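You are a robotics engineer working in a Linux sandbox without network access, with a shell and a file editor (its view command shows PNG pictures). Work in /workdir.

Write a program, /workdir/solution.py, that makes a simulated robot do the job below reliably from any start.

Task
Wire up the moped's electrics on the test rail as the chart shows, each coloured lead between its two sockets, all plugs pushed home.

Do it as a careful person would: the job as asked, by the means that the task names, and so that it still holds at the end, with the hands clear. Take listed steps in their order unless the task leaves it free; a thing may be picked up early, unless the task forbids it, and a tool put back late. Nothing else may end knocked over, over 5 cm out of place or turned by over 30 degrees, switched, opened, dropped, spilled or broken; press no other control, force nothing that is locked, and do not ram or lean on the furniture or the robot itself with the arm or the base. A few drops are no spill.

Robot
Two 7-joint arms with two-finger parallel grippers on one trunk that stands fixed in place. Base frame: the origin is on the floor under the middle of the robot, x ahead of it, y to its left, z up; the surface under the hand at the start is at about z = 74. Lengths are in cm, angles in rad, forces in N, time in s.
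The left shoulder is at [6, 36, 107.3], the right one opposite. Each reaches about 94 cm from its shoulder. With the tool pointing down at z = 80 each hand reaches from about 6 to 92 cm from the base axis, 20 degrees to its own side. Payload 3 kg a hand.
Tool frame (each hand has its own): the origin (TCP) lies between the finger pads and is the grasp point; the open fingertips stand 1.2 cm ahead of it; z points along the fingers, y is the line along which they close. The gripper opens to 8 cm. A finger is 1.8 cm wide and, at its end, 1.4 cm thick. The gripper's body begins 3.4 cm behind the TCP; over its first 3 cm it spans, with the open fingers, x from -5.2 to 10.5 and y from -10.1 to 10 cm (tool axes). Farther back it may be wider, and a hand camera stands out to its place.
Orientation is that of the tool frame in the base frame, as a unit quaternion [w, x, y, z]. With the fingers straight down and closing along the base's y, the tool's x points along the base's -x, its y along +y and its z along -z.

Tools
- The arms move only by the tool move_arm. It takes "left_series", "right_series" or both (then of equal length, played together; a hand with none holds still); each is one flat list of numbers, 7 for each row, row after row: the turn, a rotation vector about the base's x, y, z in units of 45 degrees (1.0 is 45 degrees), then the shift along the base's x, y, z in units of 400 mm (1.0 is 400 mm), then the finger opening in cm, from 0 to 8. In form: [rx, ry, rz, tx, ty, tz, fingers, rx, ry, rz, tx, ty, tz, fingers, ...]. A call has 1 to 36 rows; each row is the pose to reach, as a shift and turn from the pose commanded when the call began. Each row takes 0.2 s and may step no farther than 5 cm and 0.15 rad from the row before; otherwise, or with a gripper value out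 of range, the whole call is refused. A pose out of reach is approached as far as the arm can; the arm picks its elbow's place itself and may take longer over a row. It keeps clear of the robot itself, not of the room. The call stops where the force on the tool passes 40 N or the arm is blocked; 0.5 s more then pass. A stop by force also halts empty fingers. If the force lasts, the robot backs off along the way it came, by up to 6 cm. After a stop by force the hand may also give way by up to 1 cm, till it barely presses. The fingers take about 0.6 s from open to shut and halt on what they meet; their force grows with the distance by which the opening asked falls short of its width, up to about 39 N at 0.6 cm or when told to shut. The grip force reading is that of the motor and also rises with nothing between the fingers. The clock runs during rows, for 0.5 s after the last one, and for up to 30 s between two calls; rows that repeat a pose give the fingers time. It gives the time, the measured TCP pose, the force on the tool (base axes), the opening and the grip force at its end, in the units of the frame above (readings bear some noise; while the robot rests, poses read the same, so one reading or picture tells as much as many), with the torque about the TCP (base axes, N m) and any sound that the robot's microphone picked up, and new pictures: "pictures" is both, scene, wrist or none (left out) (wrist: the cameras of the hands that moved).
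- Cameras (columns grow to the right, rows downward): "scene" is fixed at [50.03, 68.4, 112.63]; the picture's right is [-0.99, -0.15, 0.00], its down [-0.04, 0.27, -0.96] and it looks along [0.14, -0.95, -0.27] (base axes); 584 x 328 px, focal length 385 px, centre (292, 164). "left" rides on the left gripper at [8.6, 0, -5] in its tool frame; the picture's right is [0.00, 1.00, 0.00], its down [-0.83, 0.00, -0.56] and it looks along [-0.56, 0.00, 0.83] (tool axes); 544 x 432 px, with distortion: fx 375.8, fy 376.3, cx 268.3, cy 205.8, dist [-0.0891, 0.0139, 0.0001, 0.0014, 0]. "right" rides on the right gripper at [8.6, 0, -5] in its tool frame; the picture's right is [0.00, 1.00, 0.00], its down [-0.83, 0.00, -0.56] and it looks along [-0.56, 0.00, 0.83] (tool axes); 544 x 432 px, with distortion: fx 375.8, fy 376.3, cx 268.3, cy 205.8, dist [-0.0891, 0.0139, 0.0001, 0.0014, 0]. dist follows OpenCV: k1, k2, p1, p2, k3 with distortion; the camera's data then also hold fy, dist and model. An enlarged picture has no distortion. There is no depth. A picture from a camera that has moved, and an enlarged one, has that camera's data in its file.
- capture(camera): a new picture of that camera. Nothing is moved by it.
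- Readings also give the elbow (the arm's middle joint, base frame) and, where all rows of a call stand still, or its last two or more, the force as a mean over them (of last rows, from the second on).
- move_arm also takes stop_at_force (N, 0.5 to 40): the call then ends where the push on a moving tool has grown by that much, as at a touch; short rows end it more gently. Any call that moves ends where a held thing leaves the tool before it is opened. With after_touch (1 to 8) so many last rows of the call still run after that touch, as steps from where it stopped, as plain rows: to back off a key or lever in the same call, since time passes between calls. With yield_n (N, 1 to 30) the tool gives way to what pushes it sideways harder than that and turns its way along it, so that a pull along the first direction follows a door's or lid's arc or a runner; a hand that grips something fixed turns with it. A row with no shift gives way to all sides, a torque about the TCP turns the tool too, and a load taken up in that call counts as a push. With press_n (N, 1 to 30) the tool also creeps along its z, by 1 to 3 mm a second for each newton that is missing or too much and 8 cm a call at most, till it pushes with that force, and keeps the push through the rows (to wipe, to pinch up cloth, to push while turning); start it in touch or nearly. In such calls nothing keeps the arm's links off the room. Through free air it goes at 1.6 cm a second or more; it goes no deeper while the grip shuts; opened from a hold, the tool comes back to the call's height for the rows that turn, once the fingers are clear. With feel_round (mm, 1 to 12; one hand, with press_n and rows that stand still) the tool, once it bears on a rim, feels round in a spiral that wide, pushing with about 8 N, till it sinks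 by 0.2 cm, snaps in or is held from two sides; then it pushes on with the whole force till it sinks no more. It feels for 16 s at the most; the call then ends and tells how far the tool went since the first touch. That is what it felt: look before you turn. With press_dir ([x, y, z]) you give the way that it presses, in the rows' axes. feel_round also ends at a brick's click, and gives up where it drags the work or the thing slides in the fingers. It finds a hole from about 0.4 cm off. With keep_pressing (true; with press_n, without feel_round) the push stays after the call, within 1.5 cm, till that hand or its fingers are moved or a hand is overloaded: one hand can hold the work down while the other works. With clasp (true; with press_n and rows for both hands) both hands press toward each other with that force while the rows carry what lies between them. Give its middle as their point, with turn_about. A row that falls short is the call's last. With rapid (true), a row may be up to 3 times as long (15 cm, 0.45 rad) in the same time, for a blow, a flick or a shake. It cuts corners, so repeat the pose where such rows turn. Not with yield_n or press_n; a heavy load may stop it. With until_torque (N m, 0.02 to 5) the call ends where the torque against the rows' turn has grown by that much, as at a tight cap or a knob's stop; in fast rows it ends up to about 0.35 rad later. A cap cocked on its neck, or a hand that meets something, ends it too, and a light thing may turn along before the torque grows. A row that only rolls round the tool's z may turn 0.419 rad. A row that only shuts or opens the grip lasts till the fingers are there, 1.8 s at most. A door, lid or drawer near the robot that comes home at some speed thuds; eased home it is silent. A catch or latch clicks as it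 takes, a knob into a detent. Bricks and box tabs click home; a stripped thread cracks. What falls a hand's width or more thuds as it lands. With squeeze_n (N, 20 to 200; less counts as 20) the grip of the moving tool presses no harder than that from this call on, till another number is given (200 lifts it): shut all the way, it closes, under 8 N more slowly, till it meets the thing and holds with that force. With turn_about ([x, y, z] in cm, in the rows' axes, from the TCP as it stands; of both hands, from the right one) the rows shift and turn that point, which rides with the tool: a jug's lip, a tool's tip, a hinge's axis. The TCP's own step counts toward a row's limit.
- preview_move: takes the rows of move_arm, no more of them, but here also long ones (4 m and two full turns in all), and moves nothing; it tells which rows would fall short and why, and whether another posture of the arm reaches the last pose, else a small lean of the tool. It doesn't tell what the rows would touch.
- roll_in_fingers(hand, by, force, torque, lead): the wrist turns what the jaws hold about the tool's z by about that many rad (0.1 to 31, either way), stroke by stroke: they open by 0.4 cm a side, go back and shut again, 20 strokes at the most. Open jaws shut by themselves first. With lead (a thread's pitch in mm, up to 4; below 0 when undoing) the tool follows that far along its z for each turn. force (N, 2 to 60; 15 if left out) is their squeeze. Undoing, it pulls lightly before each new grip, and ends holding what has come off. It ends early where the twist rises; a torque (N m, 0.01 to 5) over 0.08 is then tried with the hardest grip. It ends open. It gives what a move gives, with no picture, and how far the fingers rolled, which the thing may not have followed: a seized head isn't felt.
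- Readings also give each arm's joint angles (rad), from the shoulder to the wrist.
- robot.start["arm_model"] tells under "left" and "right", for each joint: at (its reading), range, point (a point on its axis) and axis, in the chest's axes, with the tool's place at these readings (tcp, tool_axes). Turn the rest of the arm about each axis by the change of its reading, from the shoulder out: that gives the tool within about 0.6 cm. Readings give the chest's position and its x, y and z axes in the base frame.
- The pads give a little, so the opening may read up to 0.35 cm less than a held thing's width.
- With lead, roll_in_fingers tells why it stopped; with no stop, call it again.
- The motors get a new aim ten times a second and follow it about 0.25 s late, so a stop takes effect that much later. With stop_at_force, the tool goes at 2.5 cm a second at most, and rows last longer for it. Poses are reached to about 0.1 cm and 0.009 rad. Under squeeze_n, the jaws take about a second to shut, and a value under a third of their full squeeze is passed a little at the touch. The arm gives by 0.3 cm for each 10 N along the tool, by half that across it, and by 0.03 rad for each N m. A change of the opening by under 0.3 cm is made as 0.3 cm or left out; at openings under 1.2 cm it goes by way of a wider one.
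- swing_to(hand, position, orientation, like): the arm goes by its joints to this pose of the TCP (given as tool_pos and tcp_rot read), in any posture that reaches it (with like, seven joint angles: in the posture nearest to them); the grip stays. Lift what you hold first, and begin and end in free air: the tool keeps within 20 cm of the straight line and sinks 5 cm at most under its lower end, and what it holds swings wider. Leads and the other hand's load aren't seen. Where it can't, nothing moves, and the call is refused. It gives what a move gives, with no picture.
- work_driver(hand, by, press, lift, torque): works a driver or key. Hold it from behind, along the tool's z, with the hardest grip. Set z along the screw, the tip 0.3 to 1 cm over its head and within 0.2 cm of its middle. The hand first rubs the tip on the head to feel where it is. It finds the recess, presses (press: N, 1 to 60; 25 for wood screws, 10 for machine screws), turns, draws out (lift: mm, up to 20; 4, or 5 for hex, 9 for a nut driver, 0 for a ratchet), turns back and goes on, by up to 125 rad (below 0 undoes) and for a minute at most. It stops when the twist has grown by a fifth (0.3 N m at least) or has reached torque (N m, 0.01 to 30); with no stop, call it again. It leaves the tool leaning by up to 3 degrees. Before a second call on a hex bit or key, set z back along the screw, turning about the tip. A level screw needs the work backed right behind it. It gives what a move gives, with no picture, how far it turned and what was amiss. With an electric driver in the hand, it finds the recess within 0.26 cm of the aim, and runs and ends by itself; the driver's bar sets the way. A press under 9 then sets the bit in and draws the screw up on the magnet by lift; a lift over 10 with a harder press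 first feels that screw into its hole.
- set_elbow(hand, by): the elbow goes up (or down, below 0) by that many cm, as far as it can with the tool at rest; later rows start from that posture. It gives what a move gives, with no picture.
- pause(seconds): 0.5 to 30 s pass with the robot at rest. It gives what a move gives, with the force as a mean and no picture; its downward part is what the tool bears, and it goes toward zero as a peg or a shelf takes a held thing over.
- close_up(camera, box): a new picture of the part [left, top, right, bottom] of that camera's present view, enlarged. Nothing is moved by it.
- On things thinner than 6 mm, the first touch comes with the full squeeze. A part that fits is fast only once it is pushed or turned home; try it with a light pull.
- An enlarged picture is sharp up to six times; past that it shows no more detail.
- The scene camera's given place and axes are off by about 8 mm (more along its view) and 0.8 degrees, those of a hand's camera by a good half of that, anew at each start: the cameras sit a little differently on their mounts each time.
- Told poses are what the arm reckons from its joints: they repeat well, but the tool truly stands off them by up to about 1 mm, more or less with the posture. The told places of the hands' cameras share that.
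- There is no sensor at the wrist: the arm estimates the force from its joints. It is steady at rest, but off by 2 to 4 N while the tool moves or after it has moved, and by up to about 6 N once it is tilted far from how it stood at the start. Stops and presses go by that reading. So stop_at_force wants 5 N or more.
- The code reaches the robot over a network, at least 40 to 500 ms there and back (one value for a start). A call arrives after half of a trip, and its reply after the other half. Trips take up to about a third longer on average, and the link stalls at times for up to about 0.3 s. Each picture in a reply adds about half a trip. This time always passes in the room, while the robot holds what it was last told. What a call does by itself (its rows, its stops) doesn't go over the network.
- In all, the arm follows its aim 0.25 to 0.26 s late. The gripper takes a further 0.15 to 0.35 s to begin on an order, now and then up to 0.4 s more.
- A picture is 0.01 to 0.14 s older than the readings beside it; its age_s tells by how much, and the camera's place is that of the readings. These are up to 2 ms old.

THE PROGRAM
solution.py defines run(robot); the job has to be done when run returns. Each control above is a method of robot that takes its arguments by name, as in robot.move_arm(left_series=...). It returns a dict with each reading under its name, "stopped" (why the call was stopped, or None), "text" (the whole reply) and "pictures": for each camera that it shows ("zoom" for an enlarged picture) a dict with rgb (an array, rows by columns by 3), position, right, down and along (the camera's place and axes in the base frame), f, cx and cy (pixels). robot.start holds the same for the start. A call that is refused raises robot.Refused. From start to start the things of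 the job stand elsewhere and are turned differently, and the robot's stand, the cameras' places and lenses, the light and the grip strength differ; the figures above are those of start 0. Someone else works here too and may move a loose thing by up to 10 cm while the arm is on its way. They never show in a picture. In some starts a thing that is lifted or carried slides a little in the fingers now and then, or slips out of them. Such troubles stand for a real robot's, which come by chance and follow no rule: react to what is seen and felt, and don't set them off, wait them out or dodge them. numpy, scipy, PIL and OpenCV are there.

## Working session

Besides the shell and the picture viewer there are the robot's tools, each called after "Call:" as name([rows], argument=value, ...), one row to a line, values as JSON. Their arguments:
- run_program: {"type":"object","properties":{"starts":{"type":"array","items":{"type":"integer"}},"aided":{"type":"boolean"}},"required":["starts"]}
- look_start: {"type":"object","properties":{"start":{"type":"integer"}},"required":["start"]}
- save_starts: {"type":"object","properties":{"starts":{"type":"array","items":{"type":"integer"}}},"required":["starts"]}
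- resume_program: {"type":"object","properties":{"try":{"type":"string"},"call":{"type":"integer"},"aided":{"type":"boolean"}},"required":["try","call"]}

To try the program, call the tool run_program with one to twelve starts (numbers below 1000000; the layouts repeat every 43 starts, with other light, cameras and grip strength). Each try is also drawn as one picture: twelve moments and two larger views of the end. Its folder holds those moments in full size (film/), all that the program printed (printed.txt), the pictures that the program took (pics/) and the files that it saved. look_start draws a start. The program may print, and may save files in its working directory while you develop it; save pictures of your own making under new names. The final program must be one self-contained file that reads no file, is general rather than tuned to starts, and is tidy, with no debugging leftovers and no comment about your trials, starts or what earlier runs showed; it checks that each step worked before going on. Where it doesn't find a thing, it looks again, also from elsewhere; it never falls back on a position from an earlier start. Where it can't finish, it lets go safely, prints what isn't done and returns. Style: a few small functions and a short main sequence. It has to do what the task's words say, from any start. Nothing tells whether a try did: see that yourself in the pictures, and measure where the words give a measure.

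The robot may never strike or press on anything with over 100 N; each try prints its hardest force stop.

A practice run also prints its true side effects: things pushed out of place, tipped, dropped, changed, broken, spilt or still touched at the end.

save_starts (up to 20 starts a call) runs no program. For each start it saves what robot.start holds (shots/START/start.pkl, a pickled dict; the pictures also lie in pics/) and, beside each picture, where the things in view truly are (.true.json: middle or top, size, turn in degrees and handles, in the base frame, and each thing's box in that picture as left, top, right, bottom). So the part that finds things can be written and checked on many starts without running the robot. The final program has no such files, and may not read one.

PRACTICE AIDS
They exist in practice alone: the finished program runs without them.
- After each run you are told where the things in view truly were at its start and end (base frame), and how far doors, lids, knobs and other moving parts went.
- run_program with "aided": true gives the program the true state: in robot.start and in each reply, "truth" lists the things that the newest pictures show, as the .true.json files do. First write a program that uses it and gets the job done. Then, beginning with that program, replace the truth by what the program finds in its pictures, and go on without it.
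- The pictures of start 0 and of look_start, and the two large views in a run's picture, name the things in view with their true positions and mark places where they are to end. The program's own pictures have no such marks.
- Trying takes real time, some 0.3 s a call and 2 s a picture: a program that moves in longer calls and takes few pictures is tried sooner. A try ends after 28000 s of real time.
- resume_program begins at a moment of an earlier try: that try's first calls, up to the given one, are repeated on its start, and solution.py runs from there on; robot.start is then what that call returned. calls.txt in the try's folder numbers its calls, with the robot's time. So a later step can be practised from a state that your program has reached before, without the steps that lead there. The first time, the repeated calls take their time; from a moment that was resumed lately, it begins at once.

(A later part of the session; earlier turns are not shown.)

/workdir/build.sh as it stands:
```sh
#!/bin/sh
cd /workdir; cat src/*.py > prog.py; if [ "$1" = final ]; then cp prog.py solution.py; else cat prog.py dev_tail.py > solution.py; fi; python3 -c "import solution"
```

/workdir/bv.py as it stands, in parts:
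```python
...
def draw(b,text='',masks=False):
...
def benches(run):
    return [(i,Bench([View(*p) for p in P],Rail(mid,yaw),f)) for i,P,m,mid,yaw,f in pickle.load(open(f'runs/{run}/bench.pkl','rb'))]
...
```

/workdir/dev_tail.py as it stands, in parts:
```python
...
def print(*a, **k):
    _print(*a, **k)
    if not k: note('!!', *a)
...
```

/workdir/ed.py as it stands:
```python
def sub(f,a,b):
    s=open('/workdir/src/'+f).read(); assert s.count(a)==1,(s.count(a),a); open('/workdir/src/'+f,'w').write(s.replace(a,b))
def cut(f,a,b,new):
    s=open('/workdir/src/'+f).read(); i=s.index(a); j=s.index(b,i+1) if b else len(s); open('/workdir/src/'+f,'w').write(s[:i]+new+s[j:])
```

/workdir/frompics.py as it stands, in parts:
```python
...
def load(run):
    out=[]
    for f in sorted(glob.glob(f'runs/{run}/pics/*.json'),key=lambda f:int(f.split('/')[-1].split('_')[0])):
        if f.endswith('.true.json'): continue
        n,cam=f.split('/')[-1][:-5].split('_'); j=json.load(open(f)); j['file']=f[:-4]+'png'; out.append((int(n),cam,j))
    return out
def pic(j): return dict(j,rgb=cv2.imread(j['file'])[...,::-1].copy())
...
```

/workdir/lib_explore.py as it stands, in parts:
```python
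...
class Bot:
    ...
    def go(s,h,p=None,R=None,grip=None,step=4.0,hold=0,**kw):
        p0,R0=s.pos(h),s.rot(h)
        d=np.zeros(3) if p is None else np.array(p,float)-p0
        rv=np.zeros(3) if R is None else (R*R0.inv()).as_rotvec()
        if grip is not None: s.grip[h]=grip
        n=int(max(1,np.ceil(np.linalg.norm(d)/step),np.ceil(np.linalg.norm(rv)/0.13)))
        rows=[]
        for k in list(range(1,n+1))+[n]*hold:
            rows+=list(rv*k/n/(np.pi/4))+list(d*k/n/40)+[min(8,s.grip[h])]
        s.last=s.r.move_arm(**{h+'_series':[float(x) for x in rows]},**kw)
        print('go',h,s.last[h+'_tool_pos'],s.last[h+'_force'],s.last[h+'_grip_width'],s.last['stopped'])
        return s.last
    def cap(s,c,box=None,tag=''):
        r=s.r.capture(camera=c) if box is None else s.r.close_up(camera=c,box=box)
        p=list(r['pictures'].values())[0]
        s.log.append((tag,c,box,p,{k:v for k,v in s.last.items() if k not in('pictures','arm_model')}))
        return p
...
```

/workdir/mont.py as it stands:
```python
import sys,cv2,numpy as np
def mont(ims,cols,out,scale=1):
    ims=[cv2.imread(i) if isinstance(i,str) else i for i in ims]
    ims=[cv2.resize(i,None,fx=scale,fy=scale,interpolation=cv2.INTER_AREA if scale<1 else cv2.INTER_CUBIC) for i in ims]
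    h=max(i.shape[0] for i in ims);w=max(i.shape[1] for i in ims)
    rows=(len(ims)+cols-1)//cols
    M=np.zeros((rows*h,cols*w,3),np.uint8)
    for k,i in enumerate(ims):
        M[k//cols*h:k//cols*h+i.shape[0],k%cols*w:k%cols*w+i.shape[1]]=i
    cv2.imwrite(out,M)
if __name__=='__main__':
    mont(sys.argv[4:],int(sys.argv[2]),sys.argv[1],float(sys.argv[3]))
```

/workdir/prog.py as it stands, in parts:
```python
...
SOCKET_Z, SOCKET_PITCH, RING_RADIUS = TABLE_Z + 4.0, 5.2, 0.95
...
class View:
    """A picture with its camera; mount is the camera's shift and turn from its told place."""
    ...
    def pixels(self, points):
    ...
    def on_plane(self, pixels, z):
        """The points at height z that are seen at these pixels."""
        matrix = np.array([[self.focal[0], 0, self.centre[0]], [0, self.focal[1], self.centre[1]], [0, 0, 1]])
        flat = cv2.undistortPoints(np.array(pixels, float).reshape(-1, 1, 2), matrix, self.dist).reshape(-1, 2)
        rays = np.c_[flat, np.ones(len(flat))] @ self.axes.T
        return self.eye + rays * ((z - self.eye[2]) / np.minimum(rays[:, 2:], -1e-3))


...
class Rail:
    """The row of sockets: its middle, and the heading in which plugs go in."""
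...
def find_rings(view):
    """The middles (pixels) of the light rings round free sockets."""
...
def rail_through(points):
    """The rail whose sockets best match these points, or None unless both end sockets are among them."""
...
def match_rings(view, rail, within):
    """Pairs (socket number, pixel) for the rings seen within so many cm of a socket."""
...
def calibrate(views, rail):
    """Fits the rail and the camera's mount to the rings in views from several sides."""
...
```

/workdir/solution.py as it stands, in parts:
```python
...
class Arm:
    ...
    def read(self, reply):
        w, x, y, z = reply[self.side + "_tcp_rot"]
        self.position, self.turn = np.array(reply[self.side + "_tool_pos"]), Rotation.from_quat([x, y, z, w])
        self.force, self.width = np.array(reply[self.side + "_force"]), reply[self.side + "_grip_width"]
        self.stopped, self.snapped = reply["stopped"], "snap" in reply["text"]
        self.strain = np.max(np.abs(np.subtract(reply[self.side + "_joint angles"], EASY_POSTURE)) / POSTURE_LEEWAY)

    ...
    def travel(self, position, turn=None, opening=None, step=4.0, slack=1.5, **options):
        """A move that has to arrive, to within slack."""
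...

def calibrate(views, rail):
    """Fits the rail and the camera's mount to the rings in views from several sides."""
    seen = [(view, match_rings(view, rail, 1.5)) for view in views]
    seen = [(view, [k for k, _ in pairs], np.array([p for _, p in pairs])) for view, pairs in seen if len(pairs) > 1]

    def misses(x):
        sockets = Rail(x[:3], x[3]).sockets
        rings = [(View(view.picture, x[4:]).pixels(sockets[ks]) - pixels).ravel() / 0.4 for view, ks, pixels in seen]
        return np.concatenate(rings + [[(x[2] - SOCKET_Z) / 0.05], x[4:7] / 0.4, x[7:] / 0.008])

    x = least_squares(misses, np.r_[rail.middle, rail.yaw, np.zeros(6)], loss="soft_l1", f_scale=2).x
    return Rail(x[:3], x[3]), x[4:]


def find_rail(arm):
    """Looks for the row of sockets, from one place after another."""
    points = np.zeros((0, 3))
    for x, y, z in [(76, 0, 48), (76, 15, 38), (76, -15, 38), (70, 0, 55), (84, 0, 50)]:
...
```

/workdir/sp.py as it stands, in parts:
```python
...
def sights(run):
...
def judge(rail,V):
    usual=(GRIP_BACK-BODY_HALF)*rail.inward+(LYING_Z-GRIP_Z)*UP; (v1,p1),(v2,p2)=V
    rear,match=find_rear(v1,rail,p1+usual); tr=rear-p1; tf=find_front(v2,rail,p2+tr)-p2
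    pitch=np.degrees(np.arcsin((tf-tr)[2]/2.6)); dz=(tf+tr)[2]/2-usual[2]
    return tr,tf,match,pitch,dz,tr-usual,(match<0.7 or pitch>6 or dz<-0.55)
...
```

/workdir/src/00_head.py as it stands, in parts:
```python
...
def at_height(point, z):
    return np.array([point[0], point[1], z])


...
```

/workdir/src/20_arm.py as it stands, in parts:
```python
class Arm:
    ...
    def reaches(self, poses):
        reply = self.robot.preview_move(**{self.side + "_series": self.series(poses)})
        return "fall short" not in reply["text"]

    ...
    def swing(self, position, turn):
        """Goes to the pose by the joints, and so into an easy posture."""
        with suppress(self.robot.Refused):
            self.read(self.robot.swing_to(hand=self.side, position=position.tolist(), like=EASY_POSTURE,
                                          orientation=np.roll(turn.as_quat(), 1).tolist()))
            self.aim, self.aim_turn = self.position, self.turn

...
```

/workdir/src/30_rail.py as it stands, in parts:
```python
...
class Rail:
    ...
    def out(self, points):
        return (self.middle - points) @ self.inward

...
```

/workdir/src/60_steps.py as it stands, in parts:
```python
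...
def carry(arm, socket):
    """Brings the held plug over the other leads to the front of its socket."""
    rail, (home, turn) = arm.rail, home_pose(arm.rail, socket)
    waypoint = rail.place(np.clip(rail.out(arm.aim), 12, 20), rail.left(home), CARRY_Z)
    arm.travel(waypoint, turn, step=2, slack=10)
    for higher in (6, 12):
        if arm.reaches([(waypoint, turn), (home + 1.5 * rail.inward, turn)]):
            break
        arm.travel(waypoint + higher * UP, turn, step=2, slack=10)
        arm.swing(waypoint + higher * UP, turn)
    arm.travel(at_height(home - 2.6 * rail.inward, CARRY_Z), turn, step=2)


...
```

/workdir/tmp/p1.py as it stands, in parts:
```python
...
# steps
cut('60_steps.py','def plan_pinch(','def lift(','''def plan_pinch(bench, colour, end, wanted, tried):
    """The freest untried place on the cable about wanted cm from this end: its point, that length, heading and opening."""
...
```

View /workdir/tmp/a.png

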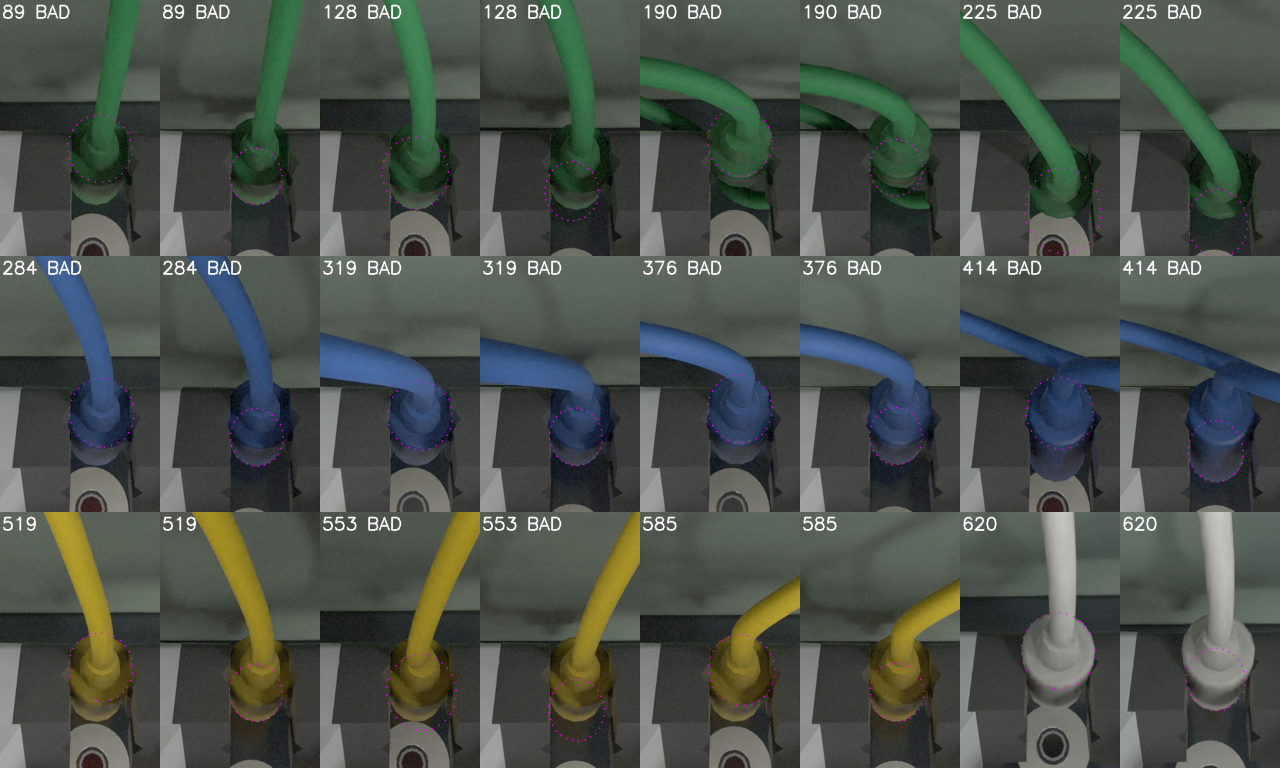

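```bash
cd /workdir && cat > t32.py <<'E'
import pickle,sys
from frompics import *
from multiprocessing import Pool
def one(d):
    P=load(d.split('/')[1]); L=[(n,j) for n,c,j in P if c=='left' and n>0]; R=[(n,j) for n,c,j in P if c=='right' and n>0]
    pts=np.zeros((0,3))
    for n,c,j in P:
        if n==0 or c not in('left','zoom'): continue
        v=View(pic(j)); r=find_rings(v)
        if len(r): pts=np.r_[pts,v.on_plane(r,SOCKET_Z)]
        rail=rail_through(pts)
        if rail is not None: break
    return [(d[-4:],s,(rail.middle,rail.yaw),[(pic(j),find_rings(View(pic(j)))) for k,j in J][:5]) for s,J in(('left',[x for x in L if x[0]>n][:5]),('right',R[:5]))]
if __name__=='__main__':
    cv2.setNumThreads(1)
    with Pool(4) as p: D=sum(p.map(one,sorted(glob.glob('runs/03[12]_*'))),[])
    pickle.dump(D,open('/tmp/cal.pkl','wb'))
E
python3 t32.py; cat > t33.py <<'E'
import pickle,prog
from prog import *
np.set_printoptions(precision=2,suppress=True,linewidth=200)
D=pickle.load(open('/tmp/cal.pkl','rb'))
RINGS={id(p):r for d in D for p,r in d[3]}
prog.find_rings=lambda v:RINGS[id(v.picture)]
if __name__=='__main__':
  for name,side,r0,V in D:
    r0=Rail(*r0); views=[View(p) for p,_ in V]; rail,m=calibrate(views,r0); res=[]
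    for v in views:
        pr=match_rings(v,r0,1.5); res.append(np.array([View(v.picture,m).pixels(rail.sockets[k])-p for k,p in pr]).reshape(-1,2))
    print(name,side[0],'z %.2f'%rail.middle[2],'x %.2f'%rail.middle[0],m[:3],[len(r) for r in res],'rms %.2f max %.2f'%(np.sqrt((np.vstack(res)**2).mean()),np.abs(np.vstack(res)).max()))
    if name=='1037' and side=='left':
        for v,r in zip(views,res): print('    ',len(RINGS[id(v.picture)]),[k for k,_ in match_rings(v,r0,1.5)],r.round(1).tolist())
E
python3 t33.py
```

```text
1023 l z 77.97 x 74.51 [ 0.44  0.03 -1.23] [8, 9, 7, 5, 5] rms 0.33 max 0.86
1023 r z 78.01 x 74.44 [ 0.09 -0.36 -0.2 ] [8, 9, 7, 5, 5] rms 0.16 max 0.40
1024 l z 78.01 x 74.43 [-0.2  -0.49 -0.19] [8, 9, 7, 5, 5] rms 0.26 max 0.64
1024 r z 78.03 x 74.56 [-0.04 -0.06  0.2 ] [8, 6, 7, 5, 5] rms 0.19 max 0.54
1025 l z 78.04 x 74.66 [ 0.71 -0.27 -0.08] [8, 9, 7, 5, 5] rms 0.36 max 0.93
1025 r z 78.07 x 74.76 [0.47 0.24 0.14] [8, 9, 7, 5, 5] rms 0.51 max 1.20
1026 l z 77.98 x 74.50 [0.1  0.27 0.01] [8, 9, 7, 5, 5] rms 0.20 max 0.53
1026 r z 78.04 x 74.51 [ 0.09 -0.18  0.7 ] [8, 9, 7, 5, 5] rms 0.15 max 0.41
1027 l z 77.93 x 74.53 [ 0.44  0.35 -0.91] [8, 9, 7, 5, 5] rms 0.49 max 1.58
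1027 r z 78.01 x 74.66 [ 0.56  0.06 -0.86] [9, 9, 7, 5, 5] rms 0.25 max 0.70
1028 l z 78.11 x 74.62 [-0.13  0.21 -0.08] [8, 9, 7, 5, 5] rms 0.21 max 0.61
1028 r z 78.07 x 74.54 [-0.22 -0.19  0.08] [8, 9, 7, 5, 5] rms 0.12 max 0.33
1029 l z 77.97 x 74.49 [-0.03 -0.14  0.11] [8, 8, 7, 5, 5] rms 0.20 max 0.43
1029 r z 78.05 x 74.60 [-0.42  0.22  0.35] [8, 9, 7, 5, 5] rms 0.29 max 0.77
1030 l z 78.02 x 74.54 [-0.14 -0.28  0.47] [8, 9, 7, 5, 5] rms 0.13 max 0.40
1030 r z 78.01 x 74.48 [0.5  0.1  0.23] [3, 8, 2, 2, 3] rms 0.15 max 0.48
1031 l z 78.00 x 79.53 [ 0.44 -0.09 -1.4 ] [9, 9, 7, 5, 5] rms 0.19 max 0.59
1031 r z 78.03 x 79.49 [0.18 0.53 0.28] [8, 9, 7, 5, 5] rms 0.26 max 0.75
1032 l z 78.10 x 74.52 [-0.07  0.04  0.09] [8, 9, 7, 5, 5] rms 0.12 max 0.31
1032 r z 77.99 x 74.50 [-0.12  0.21  0.29] [8, 8, 7, 5, 5] rms 0.10 max 0.27
1033 l z 77.99 x 74.52 [0.39 0.25 0.75] [8, 9, 7, 5, 5] rms 0.21 max 0.77
1033 r z 78.07 x 74.53 [ 0.47  0.28 -0.11] [8, 9, 7, 5, 5] rms 0.11 max 0.21
1034 l z 78.04 x 74.49 [ 0.06 -0.04 -0.26] [8, 9, 7, 5, 5] rms 0.24 max 0.66
1034 r z 78.00 x 74.50 [ 0.24 -0.07  0.5 ] [8, 8, 7, 5, 5] rms 0.15 max 0.35
1035 l z 78.05 x 74.54 [-0.23  0.42 -0.26] [8, 9, 7, 5, 5] rms 0.18 max 0.36
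1035 r z 78.07 x 74.57 [-0.39 -0.05 -0.39] [8, 9, 7, 5, 5] rms 0.14 max 0.35
1036 l z 77.92 x 74.53 [-0.06 -0.2  -1.06] [8, 9, 7, 5, 5] rms 0.18 max 0.40
1036 r z 78.07 x 74.61 [-0.05  0.34 -0.77] [8, 9, 7, 5, 5] rms 0.14 max 0.37
1037 l z 77.69 x 79.45 [-0.35 -0.82  0.23] [8, 9, 7, 5, 5] rms 0.62 max 2.82
     8 [7, 8, 5, 6, 1, 2, 3, 4] [[-0.1, 0.7], [-0.3, 0.7], [0.1, 0.5], [-0.0, 0.6], [-0.2, 0.1], [-0.1, 0.2], [0.0, 0.3], [0.0, 0.4]]
     9 [5, 4, 3, 2, 8, 7, 6, 1, 9] [[0.3, 0.0], [0.5, -0.0], [0.6, -0.1], [0.8, -0.1], [-0.1, 0.0], [0.0, 0.0], [0.3, -0.1], [0.8, -0.1], [-0.2, -0.0]]
     7 [5, 4, 3, 6, 2, 1, 0] [[0.6, -0.7], [0.5, -0.6], [0.2, -0.4], [0.6, -0.8], [-0.1, -0.3], [-0.3, -0.1], [-0.5, -0.1]]
     5 [4, 0, 1, 2, 3] [[0.2, 0.4], [0.0, -0.4], [0.2, -0.2], [0.4, 0.0], [0.4, 0.2]]
     6 [4, 3, 2, 1, 0] [[-2.8, -0.1], [-2.1, -0.1], [-1.6, -0.0], [-1.2, 0.0], [-1.0, 0.1]]
1037 r z 78.04 x 79.46 [-0.15 -0.01  0.21] [8, 9, 7, 5, 5] rms 0.46 max 1.76
1038 l z 77.87 x 79.39 [ 0.13 -0.47 -0.68] [8, 9, 7, 5, 5] rms 0.33 max 1.16
1038 r z 78.13 x 79.64 [ 0.44 -0.24  0.02] [8, 9, 7, 5, 5] rms 0.57 max 1.30
1039 l z 78.03 x 74.49 [-0.25 -0.04 -0.48] [8, 9, 7, 5, 5] rms 0.19 max 0.44
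1039 r z 77.99 x 74.42 [ 0.16 -0.19  0.05] [8, 9, 7, 5, 5] rms 0.33 max 1.11
1040 l z 78.07 x 74.50 [ 0.03 -0.1   0.63] [8, 9, 7, 5, 5] rms 0.38 max 1.05
1040 r z 78.00 x 74.59 [-0.2   0.61 -1.02] [9, 9, 7, 5, 5] rms 0.27 max 0.72
1041 l z 78.04 x 74.51 [-0.32 -0.06 -0.19] [8, 9, 7, 5, 5] rms 0.17 max 0.51
1041 r z 78.10 x 74.62 [-0.25  0.65  0.16] [8, 9, 7, 5, 5] rms 0.21 max 0.61
1042 l z 78.06 x 74.53 [-0.02 -0.05  0.28] [8, 9, 7, 5, 5] rms 0.24 max 0.62
1042 r z 77.99 x 74.43 [0.24 0.36 0.45] [8, 9, 7, 5, 5] rms 0.13 max 0.35
1051 l z 78.02 x 74.47 [ 0.08  0.18 -0.57] [8, 9, 7, 5, 5] rms 0.26 max 0.78
1051 r z 78.00 x 74.46 [-0.09  0.05 -0.89] [8, 9, 7, 5, 5] rms 0.15 max 0.46
1058 l z 77.94 x 74.49 [ 0.44  0.04 -0.6 ] [8, 9, 7, 5, 5] rms 0.15 max 0.48
1058 r z 77.99 x 74.59 [0.73 0.04 0.48] [8, 8, 7, 5, 5] rms 0.29 max 0.67
```

```bash
cd /workdir && cat > t34.py <<'E'
from t33 import *
def cal(views,rail,extra,zs=0.05,hardz=False):
    seen=[(v,match_rings(v,rail,1.5)) for v in views]; seen=[(v,[k for k,_ in p],np.array([q for _,q in p])) for v,p in seen if len(p)>1]
    def rings(x):
        S=Rail(x[:3],x[3]).sockets; out=[]
        for v,ks,px in seen:
            w=View(v.picture,x[4:10]); w.focal=w.focal*(1+x[10]); w.centre=w.centre+x[11:13]; w.dist=w.dist+[x[13],0,0,0,0]; out.append((w.pixels(S[ks])-px).ravel())
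        return np.concatenate(out)
    f=lambda x:np.r_[rings(x)/0.4,(x[2]-SOCKET_Z)/zs,x[4:7]/0.4,x[7:10]/0.008,x[10:]/extra]
    x=least_squares(f,np.r_[rail.middle,rail.yaw,np.zeros(10)],loss='linear' if hardz else 'soft_l1',f_scale=2).x
    return x,np.sqrt((rings(x)**2).mean())
T=1e-6; rows=[]
for name,side,r0,V in D:
    r0=Rail(*r0); views=[View(p) for p,_ in V]
    R=[cal(views,r0,np.array(e)) for e in([T,T,T,T],[0.02,T,T,T],[0.02,5,5,T],[0.02,5,5,0.03])]
    rows.append([[r,x[2]-78,(x[0]-74.5+2.5)%5-2.5,x[10]*100] for x,r in R])
    if R[0][1]>0.32: print(name,side[0],' | '.join('rms %.2f z %.2f f %+.1f%%'%(r,x[2],100*x[10]) for x,r in R),R[3][0][11:],R[1][0][4:7])
rows=np.array(rows); print('rms of [px, z, x, f%]\n',np.sqrt((rows**2).mean(0)).round(3).tolist(),'\nmax',np.abs(rows).max(0).round(2).tolist())
E
python3 t34.py; python3 - <<'E'
import json,glob
for r in ['032_start1037','032_start1038','031_start1025']:
    j=json.load(open(sorted(glob.glob(f'/workdir/runs/{r}/pics/*_left.json'))[1])); z=json.load(open(sorted(glob.glob(f'/workdir/runs/{r}/pics/*_zoom.json'))[3]))
    print({k:j[k] for k in j if k not in('position','right','down','along')}); print('  ',{k:z[k] for k in z if k not in('position','right','down','along')})
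E
```

```text
1023 l rms 0.33 z 77.97 f +0.0% | rms 0.33 z 77.97 f +0.1% | rms 0.32 z 77.97 f +0.1% | rms 0.32 z 77.97 f +0.1% [ 1.64 -0.44  0.  ] [ 0.44  0.02 -1.27]
1025 l rms 0.36 z 78.04 f -0.0% | rms 0.33 z 78.04 f -0.8% | rms 0.33 z 78.04 f -0.8% | rms 0.33 z 78.04 f -0.9% [ 0.9  -0.43  0.  ] [ 0.71 -0.25  0.11]
1025 r rms 0.51 z 78.07 f -0.0% | rms 0.50 z 78.07 f -0.4% | rms 0.49 z 78.07 f -0.4% | rms 0.49 z 78.07 f -0.3% [ 1.93  1.89 -0.  ] [0.47 0.26 0.23]
1027 l rms 0.49 z 77.93 f -0.0% | rms 0.49 z 77.93 f -0.4% | rms 0.49 z 77.93 f -0.3% | rms 0.49 z 77.93 f -0.4% [1.9  0.21 0.  ] [ 0.44  0.36 -0.82]
1037 l rms 0.62 z 77.69 f +0.0% | rms 0.58 z 77.68 f +0.7% | rms 0.56 z 77.69 f +0.7% | rms 0.54 z 77.70 f +1.0% [-3.25 -0.99 -0.01] [-0.35 -0.84  0.07]
1037 r rms 0.46 z 78.04 f +0.0% | rms 0.45 z 78.04 f +0.4% | rms 0.42 z 78.04 f +0.6% | rms 0.41 z 78.04 f +0.7% [ 3.93  1.66 -0.  ] [-0.15 -0.01  0.13]
1038 l rms 0.33 z 77.87 f +0.0% | rms 0.33 z 77.87 f +0.0% | rms 0.31 z 77.87 f -0.1% | rms 0.31 z 77.87 f -0.2% [ 0.72 -2.51  0.  ] [ 0.13 -0.47 -0.68]
1038 r rms 0.57 z 78.13 f +0.0% | rms 0.57 z 78.13 f +0.1% | rms 0.56 z 78.13 f +0.2% | rms 0.55 z 78.13 f +0.4% [ 2.73  0.51 -0.01] [ 0.44 -0.24 -0.01]
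1039 r rms 0.33 z 77.99 f +0.0% | rms 0.33 z 77.99 f +0.2% | rms 0.33 z 77.99 f +0.2% | rms 0.32 z 77.99 f +0.3% [ 0.18 -0.25 -0.  ] [ 0.15 -0.2  -0.01]
1040 l rms 0.38 z 78.07 f +0.0% | rms 0.39 z 78.07 f +0.2% | rms 0.38 z 78.07 f +0.2% | rms 0.38 z 78.07 f +0.2% [ 1.74  0.21 -0.  ] [ 0.03 -0.11  0.59]
rms of [px, z, x, f%]
 [[0.274, 0.072, 0.078, 0.0], [0.271, 0.073, 0.073, 0.249], [0.263, 0.072, 0.071, 0.246], [0.26, 0.071, 0.071, 0.299]] 
max [[0.62, 0.31, 0.26, 0.0], [0.58, 0.32, 0.24, 0.82], [0.56, 0.31, 0.23, 0.85], [0.55, 0.3, 0.23, 1.0]]
{'f': 375.8, 'cx': 268.3, 'cy': 205.8, 'fy': 376.3, 'dist': [-0.0891, 0.0139, 0.0001, 0.0014, 0], 'model': 'radial', 'age_s': 0.114}
   {'f': 811.1, 'cx': 268.9, 'cy': -73.9, 'age_s': 0.131}
{'f': 375.8, 'cx': 268.3, 'cy': 205.8, 'fy': 376.3, 'dist': [-0.0891, 0.0139, 0.0001, 0.0014, 0], 'model': 'radial', 'age_s': 0.067}
   {'f': 811.1, 'cx': 268.9, 'cy': -73.9, 'age_s': 0.071}
{'f': 375.8, 'cx': 268.3, 'cy': 205.8, 'fy': 376.3, 'dist': [-0.0891, 0.0139, 0.0001, 0.0014, 0], 'model': 'radial', 'age_s': 0.093}
   {'f': 811.1, 'cx': 268.9, 'cy': -73.9, 'age_s': 0.07}
```

```bash
cd /workdir && nproc && cat > t35.py <<'E'
import pickle,glob
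from multiprocessing import Pool
import frompics,sp
from t33 import *
def cal(views,rail,shift_sd):
    seen=[(v,match_rings(v,rail,1.5)) for v in views]; seen=[(v,[k for k,_ in p],np.array([q for _,q in p])) for v,p in seen if len(p)>1]
    def f(x):
        S=Rail(at_height(x,SOCKET_Z),x[2]).sockets
        return np.concatenate([(View(v.picture,x[3:9]).pixels(S[ks]+o)-px).ravel()/0.2 for (v,ks,px),o in zip(seen,x[9:].reshape(-1,3)*shift_sd)]+[x[3:6]/0.45,x[6:9]/0.008,x[9:]])
    x=least_squares(f,np.r_[rail.middle[:2],rail.yaw,np.zeros(6+3*len(seen))],loss='soft_l1',f_scale=3,x_scale='jac').x
    return Rail(at_height(x,SOCKET_Z),x[2]),x[3:9]
VAR={'old':calibrate,'zfix':lambda v,r:cal(v,r,1e-5),'shift':lambda v,r:cal(v,r,0.04)}
def one(d):
    run=d.split('/')[1]; out=[]
    for vn,fn in VAR.items():
        M={side:fn([View(p) for p,_ in V],Rail(*r0)) for name,side,r0,V in D if name==run[-4:]}
        sp.calib=lambda P:M
        out+=[(vn,run[-4:],n,side,rail.middle,*sp.judge(rail,V)[2:]) for n,side,rail,V in sp.sights(run)]
    return out
if __name__=='__main__':
    cv2.setNumThreads(1)
    with Pool(4) as p: R=sum(p.map(one,sorted(glob.glob('runs/03[12]_*'))),[])
    pickle.dump(R,open('/tmp/sights.pkl','wb'))
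    for vn in VAR:
        r=[x for x in R if x[0]==vn]; e=np.array([[(x[4][0]-72)%5-2.5,(x[4][1]+2.5)%5-2.5] for x in r]); ok=np.array([x[5]>0.8 for x in r]); A=np.array([[x[6],x[7],*x[8]] for x in r])
        print(vn,len(r),'bad',sum(x[9] for x in r),'rail err rms',np.sqrt((e**2).mean(0)).round(3).tolist(),'max',np.abs(e).max(0),'| pitch,dz,off mean',A[ok].mean(0),'sd',A[ok].std(0).round(3).tolist())
    for a,b,c in zip(*[[x for x in R if x[0]==vn] for vn in VAR]):
        if a[9] or c[9] or c[5]<0.8: print(a[1],a[2],a[3][0],' | '.join(f"m{x[5]:.2f} p{x[6]:.1f} dz{x[7]:.2f} x{x[8][0]:.1f}{' BAD'*int(x[9])}" for x in (a,b,c)))
E
time OMP_NUM_THREADS=1 OPENBLAS_NUM_THREADS=1 python3 t35.py
```

```text
2
old 230 bad 10 rail err rms [0.078, 0.086] max [0.26 0.3 ] | pitch,dz,off mean [-0.35 -0.05 -0.09  0.08 -0.04] sd [1.093, 0.112, 0.217, 0.073, 0.121]
zfix 230 bad 8 rail err rms [0.075, 0.086] max [0.26 0.3 ] | pitch,dz,off mean [-0.26 -0.07 -0.08  0.08 -0.06] sd [1.081, 0.083, 0.22, 0.075, 0.087]
shift 230 bad 8 rail err rms [0.064, 0.074] max [0.17 0.21] | pitch,dz,off mean [-0.35 -0.06 -0.08  0.08 -0.05] sd [1.062, 0.085, 0.219, 0.055, 0.089]
1028 304 l m0.66 p0.0 dz-0.53 x-0.2 BAD | m0.66 p0.0 dz-0.65 x-0.2 BAD | m0.65 p0.0 dz-0.65 x-0.2 BAD
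1037 89 l m0.53 p2.8 dz-0.62 x0.8 BAD | m0.53 p2.8 dz-0.27 x0.8 BAD | m0.52 p2.5 dz-0.27 x0.8 BAD
1037 128 l m0.45 p0.0 dz-0.18 x0.7 BAD | m0.45 p0.0 dz0.15 x0.7 BAD | m0.45 p0.0 dz0.15 x0.7 BAD
1037 190 l m0.89 p0.0 dz-0.77 x0.6 BAD | m0.89 p0.0 dz-0.41 x0.6 | m0.89 p0.0 dz-0.45 x0.7
1037 225 l m0.53 p0.0 dz0.51 x-0.2 BAD | m0.53 p0.0 dz0.20 x-0.3 BAD | m0.53 p0.0 dz0.22 x-0.3 BAD
1037 284 l m0.60 p1.7 dz-0.46 x0.8 BAD | m0.60 p1.5 dz-0.12 x0.8 BAD | m0.60 p1.3 dz-0.12 x0.8 BAD
1037 319 l m0.63 p0.3 dz-0.49 x0.8 BAD | m0.62 p0.3 dz-0.15 x0.8 BAD | m0.62 p0.0 dz-0.15 x0.8 BAD
1037 376 l m0.97 p2.3 dz-0.59 x0.8 BAD | m0.97 p2.0 dz-0.25 x0.8 | m0.97 p2.3 dz-0.26 x0.8
1037 414 l m0.86 p7.5 dz-0.27 x0.4 BAD | m0.86 p6.7 dz0.10 x0.3 BAD | m0.86 p7.5 dz0.06 x0.5 BAD
1037 519 l m0.76 p2.3 dz-0.51 x0.8 | m0.76 p2.3 dz-0.16 x0.8 | m0.77 p2.0 dz-0.16 x0.8
1037 553 l m0.69 p0.0 dz-0.02 x0.3 BAD | m0.69 p0.0 dz0.32 x0.3 BAD | m0.69 p0.0 dz0.31 x0.4 BAD
1037 585 l m0.77 p0.5 dz-0.44 x0.5 | m0.77 p1.0 dz-0.11 x0.6 | m0.78 p0.5 dz-0.10 x0.5
real	1m38.773s
user	2m59.031s
sys	0m14.895s
```

```bash
cd /workdir && grep -l "def calibrate" src/*.py && python3 - <<'E'
from ed import *
import glob
f=[p[4:] for p in glob.glob('src/*.py') if 'def calibrate' in open(p).read()][0]
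s=open('src/'+f).read(); i=s.index('def calibrate'); end='    return Rail(x[:3], x[3]), x[4:]\n'; j=s.index(end)+len(end)
open('src/'+f,'w').write(s[:i]+'''def calibrate(views, rail):
    """Fits the rail and the camera's mount to the rings in these views; in each, the arm may stand a little off."""
    seen = [(view, match_rings(view, rail, 1.5)) for view in views]
    seen = [(view, [k for k, _ in pairs], np.array([p for _, p in pairs])) for view, pairs in seen if len(pairs) > 1]

    def unpacked(x):
        return Rail(at_height(x, SOCKET_Z), x[2]), x[3:9], x[9:].reshape(-1, 3)

    def misses(x):
        fitted, mount, offsets = unpacked(x)
        rings = [(View(view.picture, mount).pixels(fitted.sockets[ks] + offset) - pixels).ravel() / 0.2
                 for (view, ks, pixels), offset in zip(seen, offsets)]
        return np.concatenate(rings + [mount[:3] / 0.45, mount[3:] / 0.008, offsets.ravel() / 0.04])

    guess = np.r_[rail.middle[:2], rail.yaw, np.zeros(6 + 3 * len(seen))]
    return unpacked(least_squares(misses, guess, loss="soft_l1", f_scale=3, x_scale="jac").x)[:2]
'''+s[j:])
E
./build.sh final; awk 'length>120{print FNR": "length}' solution.py; python3 t33.py | grep "^1037\|^1038\|^1025" | cut -c1-70
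python3 - <<'E'
from frompics import *
from bv import draw
from mont import mont
ims=[]
for run,steps,x0,x1 in [('032_start1039',range(0,8),0,330),('032_start1034',range(4,20),180,510),('032_start1035',range(5,21),130,460)]:
    M,n,make=benches(run); print(run,n)
    for i in steps:
        im=np.ascontiguousarray(draw(make(i),'')[:,x0:x1]); cv2.putText(im,f'{run[-2:]}/{i}',(3,im.shape[0]-6),0,1,(255,255,255),2); im[:,-2:]=0; ims.append(im)
mont(ims,8,'tmp/a.png',0.5)
E
```

```text
src/30_rail.py
1025 l z 78.00 x 74.66 [ 0.69 -0.21 -0.08] [8, 9, 7, 5, 5] rms 0.44 ma
1025 r z 78.00 x 74.67 [0.32 0.34 0.16] [8, 9, 7, 5, 5] rms 0.74 max 1
1037 l z 78.00 x 79.54 [-0.35 -0.5   0.06] [8, 9, 7, 5, 5] rms 0.81 ma
1037 r z 78.00 x 79.44 [-0.27 -0.02  0.24] [8, 9, 7, 5, 5] rms 0.56 ma
1038 l z 78.00 x 79.45 [ 0.08 -0.41 -0.74] [8, 9, 7, 5, 5] rms 0.45 ma
1038 r z 78.00 x 79.65 [ 0.49 -0.28  0.1 ] [8, 9, 7, 5, 5] rms 0.66 ma
032_start1039 26
032_start1034 29
032_start1035 22
```

View /workdir/tmp/a.png

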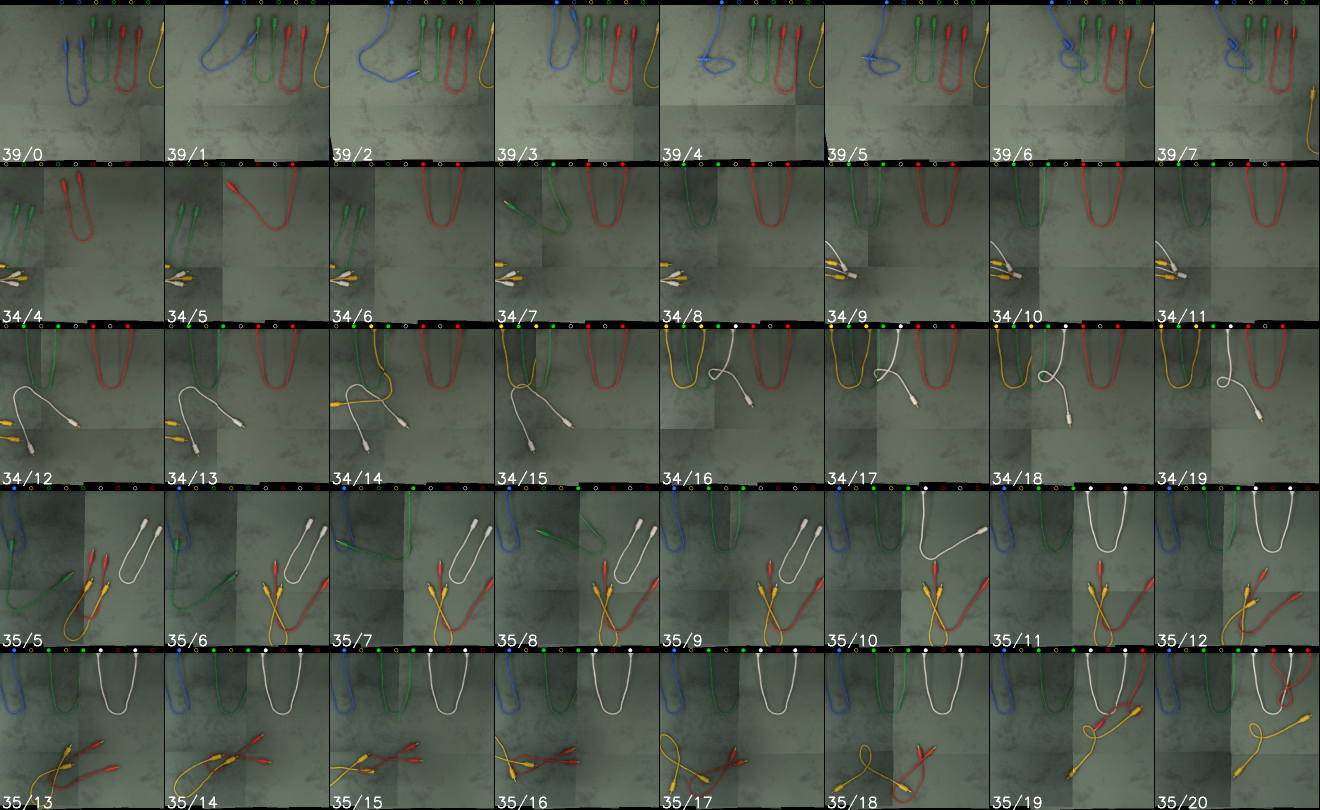

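```bash
cd /workdir && python3 - <<'E'
import re
from frompics import *
from mont import mont
L=[l.split() for l in open('runs/032_start1039/calls.txt')]
s=''.join({'move_arm':'m','capture':'c','close_up':'z','preview_move':'p','swing_to':'s'}.get(l[-1],'x') for l in L)
st=[m.start() for m in re.finditer('mcmcmcmc(?!mc)',s)]
for k in range(1,9): print(k,st[k]+1,' '.join(f"{s[i]}{float(L[i][1])-float(L[i-1][1]):.1f}" for i in range(st[k]+8,st[k+1])))
M,n,make=benches('032_start1039'); lasts=[make(i).last for i in (2,3,5,6)]; print(lasts); ims=[]
for n,c,j in load('032_start1039'):
    if (lasts[0]<n<lasts[1] or lasts[2]<n<lasts[3]) and j['position'][2]<105:
        im=(255*(cv2.imread(j['file'])/255)**0.7).astype(np.uint8); im=cv2.resize(im,(544,432)); cv2.putText(im,str(n),(3,36),0,1.3,(255,255,255),3); ims.append(im); print(n,c,np.round(j['position'],1),np.round(j['along'],2))
mont(ims,4,'tmp/a.png',0.55)
E
```

```text
1 29 m3.7 p0.1 m2.0 m1.2 c0.1 m1.1 m2.1 m1.6 m1.2 m3.3 m0.8 p0.1 m1.6 m1.2 z0.2 m1.0 z0.2 m1.3 m2.1 m2.6 m0.9 m2.1 m3.0 m1.3 z0.1
2 62 m5.0 p0.1 m1.9 m1.3 c0.1 m1.0 m2.0 m1.6 m1.3 m2.4 m2.5 m3.4 m3.2 m1.7 m7.2
3 85 m3.6 p0.1 m2.7 m1.2 c0.2 m0.9 m2.0 m1.6 m1.3 m3.2 m2.5 p0.1 m2.2 m1.3 z0.1 m1.0 z0.2 m1.3 m2.2 m1.1 m0.8 m1.6 m3.0 m0.9 z0.1 m1.2 m1.0 m2.1 m1.4 m1.3 m1.0 m1.0 m0.8 m1.6 m3.1 m0.8 z0.1 m1.1 m1.1 m2.0 m1.5 m1.2 m2.0 m1.6 p0.2 m1.2 p0.2 m2.2 m3.1 m1.2 z0.2 m1.1 z0.1 m1.1 m1.4 m0.9 m0.8 m1.0 m0.8 z0.2 m1.0 z0.1 m1.2 m1.8 m2.6 m0.9 m1.6 m3.0 m0.9 z0.1 m1.3 m1.3 m1.3 m0.8 m1.6 m0.9 m1.4 m0.8 m1.2 m0.9 m0.8 m0.8 s5.3
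4 176 m5.0 p0.1 m3.2 m1.2 c0.1 m0.9 m2.1 m1.6 m1.1 m2.4 m2.6 m7.6 m3.2 m1.2 m7.2
5 199 m3.6 p0.2 m4.0 m2.0 c0.1 m0.9 m2.1 m1.6 m2.1 m7.2
6 217 m3.4 p0.1 m3.1 m1.3 c0.1 m1.1 m2.1 m1.6 m2.3 m3.3 m3.6 m0.9 m1.2 m3.0 m1.3 m7.1
7 241 m3.8 p0.1 m3.0 m1.2 c0.1 m1.0 m2.2 m2.4 m1.0 m2.5 m6.9 m3.2 m1.7 m7.2
8 263 m2.5 p0.2 m2.2 m2.0 c0.1 m1.0 m2.1 m1.6 m1.2 m3.3 m2.2 p0.1 m1.4 m1.2 z0.1 m1.1 z0.1 m1.3 m2.3 m2.6 m0.9 m1.4 m3.0 m1.4 z0.1
[112, 216, 262, 288]
118 left [47.7 39.  83.4] [ 0.35 -0.75 -0.56]
129 zoom [60.3 28.  79.2] [ 0.83 -0.   -0.56]
131 zoom [60.3 28.  78.3] [ 0.83 -0.   -0.56]
141 zoom [60.6 28.2 85.9] [ 0.83  0.   -0.55]
154 zoom [60.2 28.1 85.5] [ 0.83 -0.   -0.56]
172 zoom [60.3 28.  79.2] [ 0.83  0.   -0.56]
174 zoom [60.3 28.1 78.3] [ 0.83  0.   -0.56]
182 zoom [60.5 28.  79.4] [ 0.83  0.   -0.56]
184 zoom [60.5 27.9 78.4] [ 0.82  0.   -0.57]
193 zoom [59.8 28.  86. ] [ 0.83 -0.   -0.56]
267 left [56.6 25.6 83.4] [ 0.1   0.82 -0.56]
```

View /workdir/tmp/a.png

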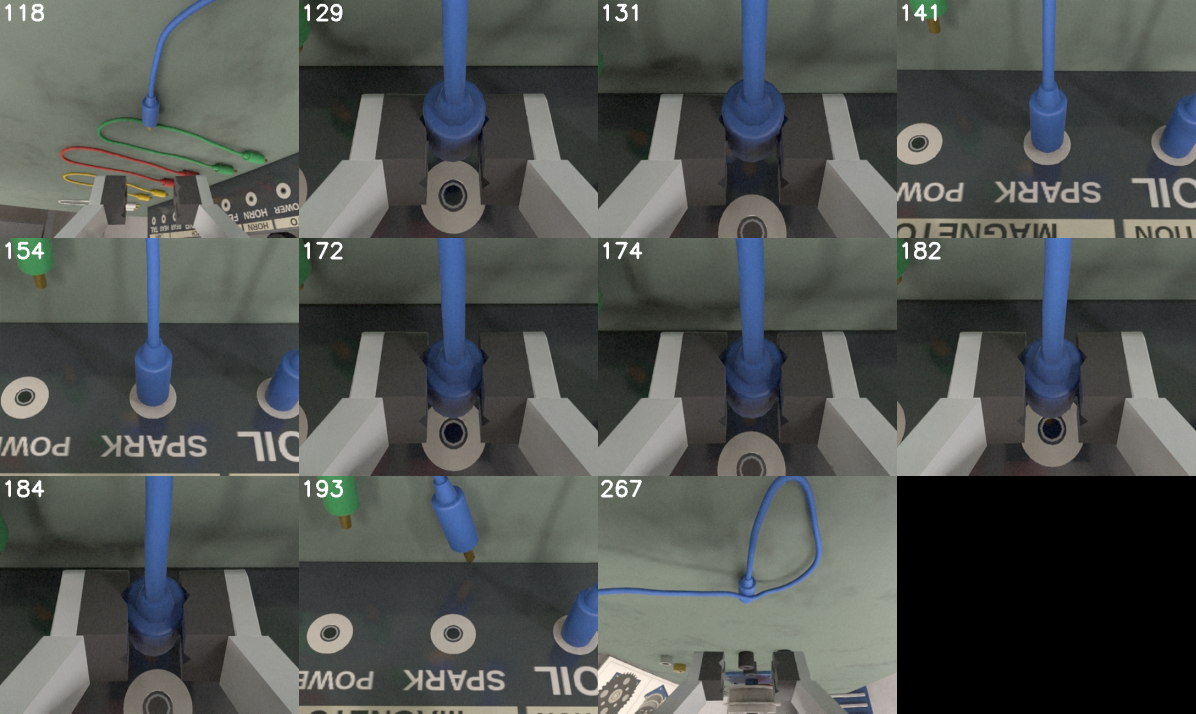

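```bash
cd /workdir && python3 - <<'E'
from ed import *
sub('60_steps.py','''"""Brings the held plug over the other leads to the front of its socket."""''','''"""Brings the held plug over the other leads to the front of its socket; stops if its lead is caught."""''')
sub('60_steps.py','''    arm.travel(waypoint, turn, step=2, slack=10)
''','''    arm.travel(waypoint, turn, step=2, slack=10, stop_at_force=16)
''')
sub('60_steps.py','''CARRY_Z), turn, step=2)
''','''CARRY_Z), turn, step=2, stop_at_force=16)
''')
E
./build.sh final; awk 'length>120{print FNR": "length}' solution.py; md5sum solution.py; cp solution.py old/final_candidate_3.py; sed -n '/^def carry/,/^def sight/p' solution.py
```

```text
9794ed55ab68ecf8b0f2bdc9e4977f82  solution.py
def carry(arm, socket):
    """Brings the held plug over the other leads to the front of its socket; stops if its lead is caught."""
    rail, (home, turn) = arm.rail, home_pose(arm.rail, socket)
    waypoint = rail.place(np.clip(rail.out(arm.aim), 12, 20), rail.left(home), CARRY_Z)
    arm.travel(waypoint, turn, step=2, slack=10, stop_at_force=16)
    for higher in (6, 12):
        if arm.reaches([(waypoint, turn), (home + 1.5 * rail.inward, turn)]):
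            break
        arm.travel(waypoint + higher * UP, turn, step=2, slack=10)
        arm.swing(waypoint + higher * UP, turn)
    arm.travel(at_height(home - 2.6 * rail.inward, CARRY_Z), turn, step=2, stop_at_force=16)


def sight(arm, colour, socket):
```

Call:
run_program(starts=[1037,1039])

```text
start 1037: the program ran to its end; ended at 711 s after 442 calls; force stops 1, the hardest at 45 N; side effects: none; picture: runs/033_start1037/film.png
truly, at the start (base frame, cm): blue lead middle [66.2, 28.8, 74.3]; blue plug middle [76.8, 32.1, 74.6], turned -85.0 degrees; blue plug middle [77.1, 27.4, 74.6], turned -85.0 degrees; yellow lead middle [60.5, -9.1, 74.3]; yellow plug middle [70.1, -4.2, 74.6], turned -75.0 degrees; yellow plug middle [71.8, -8.7, 74.6], turned -75.0 degrees; green lead middle [62.8, 21.2, 74.3]; green plug middle [73.5, 18.4, 74.6], turned -117.0 degrees; green plug middle [71.2, 14.1, 74.6], turned -117.0 degrees; white lead middle [60.2, -17.6, 74.3]; white plug middle [71.3, -16.3, 74.6], turned -95.0 degrees; white plug middle [70.6, -21.0, 74.6], turned -98.0 degrees; red lead middle [61.3, 3.5, 74.3]; red plug middle [72.2, 5.3, 74.6], turned -94.0 degrees; red plug middle [71.9, 0.5, 74.6], turned -94.0 degrees; wiring chart middle [96.7, 2.8, 95.8], turned -82.0 degrees
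truly, at the end (base frame, cm): blue lead middle [68.0, 26.6, 76.0]; blue plug middle [78.4, 28.4, 78.0], turned -90.0 degrees; blue plug middle [78.4, 23.2, 78.0], turned -90.0 degrees; yellow lead middle [68.0, 13.0, 76.2]; yellow plug middle [78.4, 18.0, 78.0], turned -90.0 degrees; yellow plug middle [78.4, 7.6, 78.1], turned -90.0 degrees; green lead middle [68.0, 7.7, 76.0]; green plug middle [78.4, 12.8, 78.0], turned -90.0 degrees; green plug middle [78.4, 2.4, 78.0], turned -90.0 degrees; white lead middle [68.0, -7.9, 76.0]; white plug middle [78.4, -2.8, 78.0], turned -90.0 degrees; white plug middle [78.5, -13.2, 78.0], turned -90.0 degrees; red lead middle [68.1, -13.7, 76.1]; red plug middle [78.5, -8.0, 78.0], turned -90.0 degrees; red plug middle [78.4, -18.4, 78.0], turned -90.0 degrees; new bush middle [59.5, 53.0, 75.2], turned -90.0 degrees
All ten plugs are home.

start 1039: the program ran to its end; ended at 772 s after 493 calls; force stops 0; side effects: none; picture: runs/033_start1039/film.png
truly, at the start (base frame, cm): blue lead middle [51.6, 29.1, 74.3]; blue plug middle [62.2, 32.3, 74.6], turned -86.0 degrees; blue plug middle [62.6, 27.5, 74.6], turned -86.0 degrees; yellow lead middle [56.6, 3.2, 74.3]; yellow plug middle [67.6, 2.7, 74.6], turned -105.0 degrees; yellow plug middle [66.3, -1.9, 74.6], turned -105.0 degrees; green lead middle [58.3, 22.2, 74.3]; green plug middle [69.2, 24.0, 74.6], turned -94.0 degrees; green plug middle [68.9, 19.2, 74.6], turned -94.0 degrees; white lead middle [58.1, -18.0, 74.3]; white plug middle [67.7, -12.6, 74.6], turned -73.0 degrees; white plug middle [69.1, -17.2, 74.6], turned -73.0 degrees; red lead middle [55.4, 13.8, 74.3]; red plug middle [66.3, 15.0, 74.6], turned -96.0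 degrees; red plug middle [65.8, 10.2, 74.6], turned -96.0 degrees; new bush middle [60.5, 58.0, 75.2], turned -90.0 degrees
truly, at the end (base frame, cm): blue lead middle [63.1, 32.1, 76.1]; blue plug middle [73.4, 33.4, 78.0], turned -90.0 degrees; blue plug middle [73.4, 28.2, 78.0], turned -90.0 degrees; yellow lead middle [63.1, 18.5, 76.0]; yellow plug middle [73.4, 23.0, 78.0], turned -90.0 degrees; yellow plug middle [73.4, 12.6, 78.0], turned -90.0 degrees; green lead middle [63.0, 12.5, 76.0]; green plug middle [73.4, 17.8, 78.0], turned -90.0 degrees; green plug middle [73.4, 7.4, 78.0], turned -90.0 degrees; white lead middle [63.0, -3.1, 76.1]; white plug middle [73.4, 2.2, 78.0], turned -90.0 degrees; white plug middle [73.4, -8.2, 78.0], turned -90.0 degrees; red lead middle [63.0, -8.4, 76.1]; red plug middle [73.4, -3.0, 78.0], turned -90.0 degrees; red plug middle [73.4, -13.4, 78.0], turned -90.0 degrees
Setback: the blue plug did not go into SPARK
All ten plugs are home.
```

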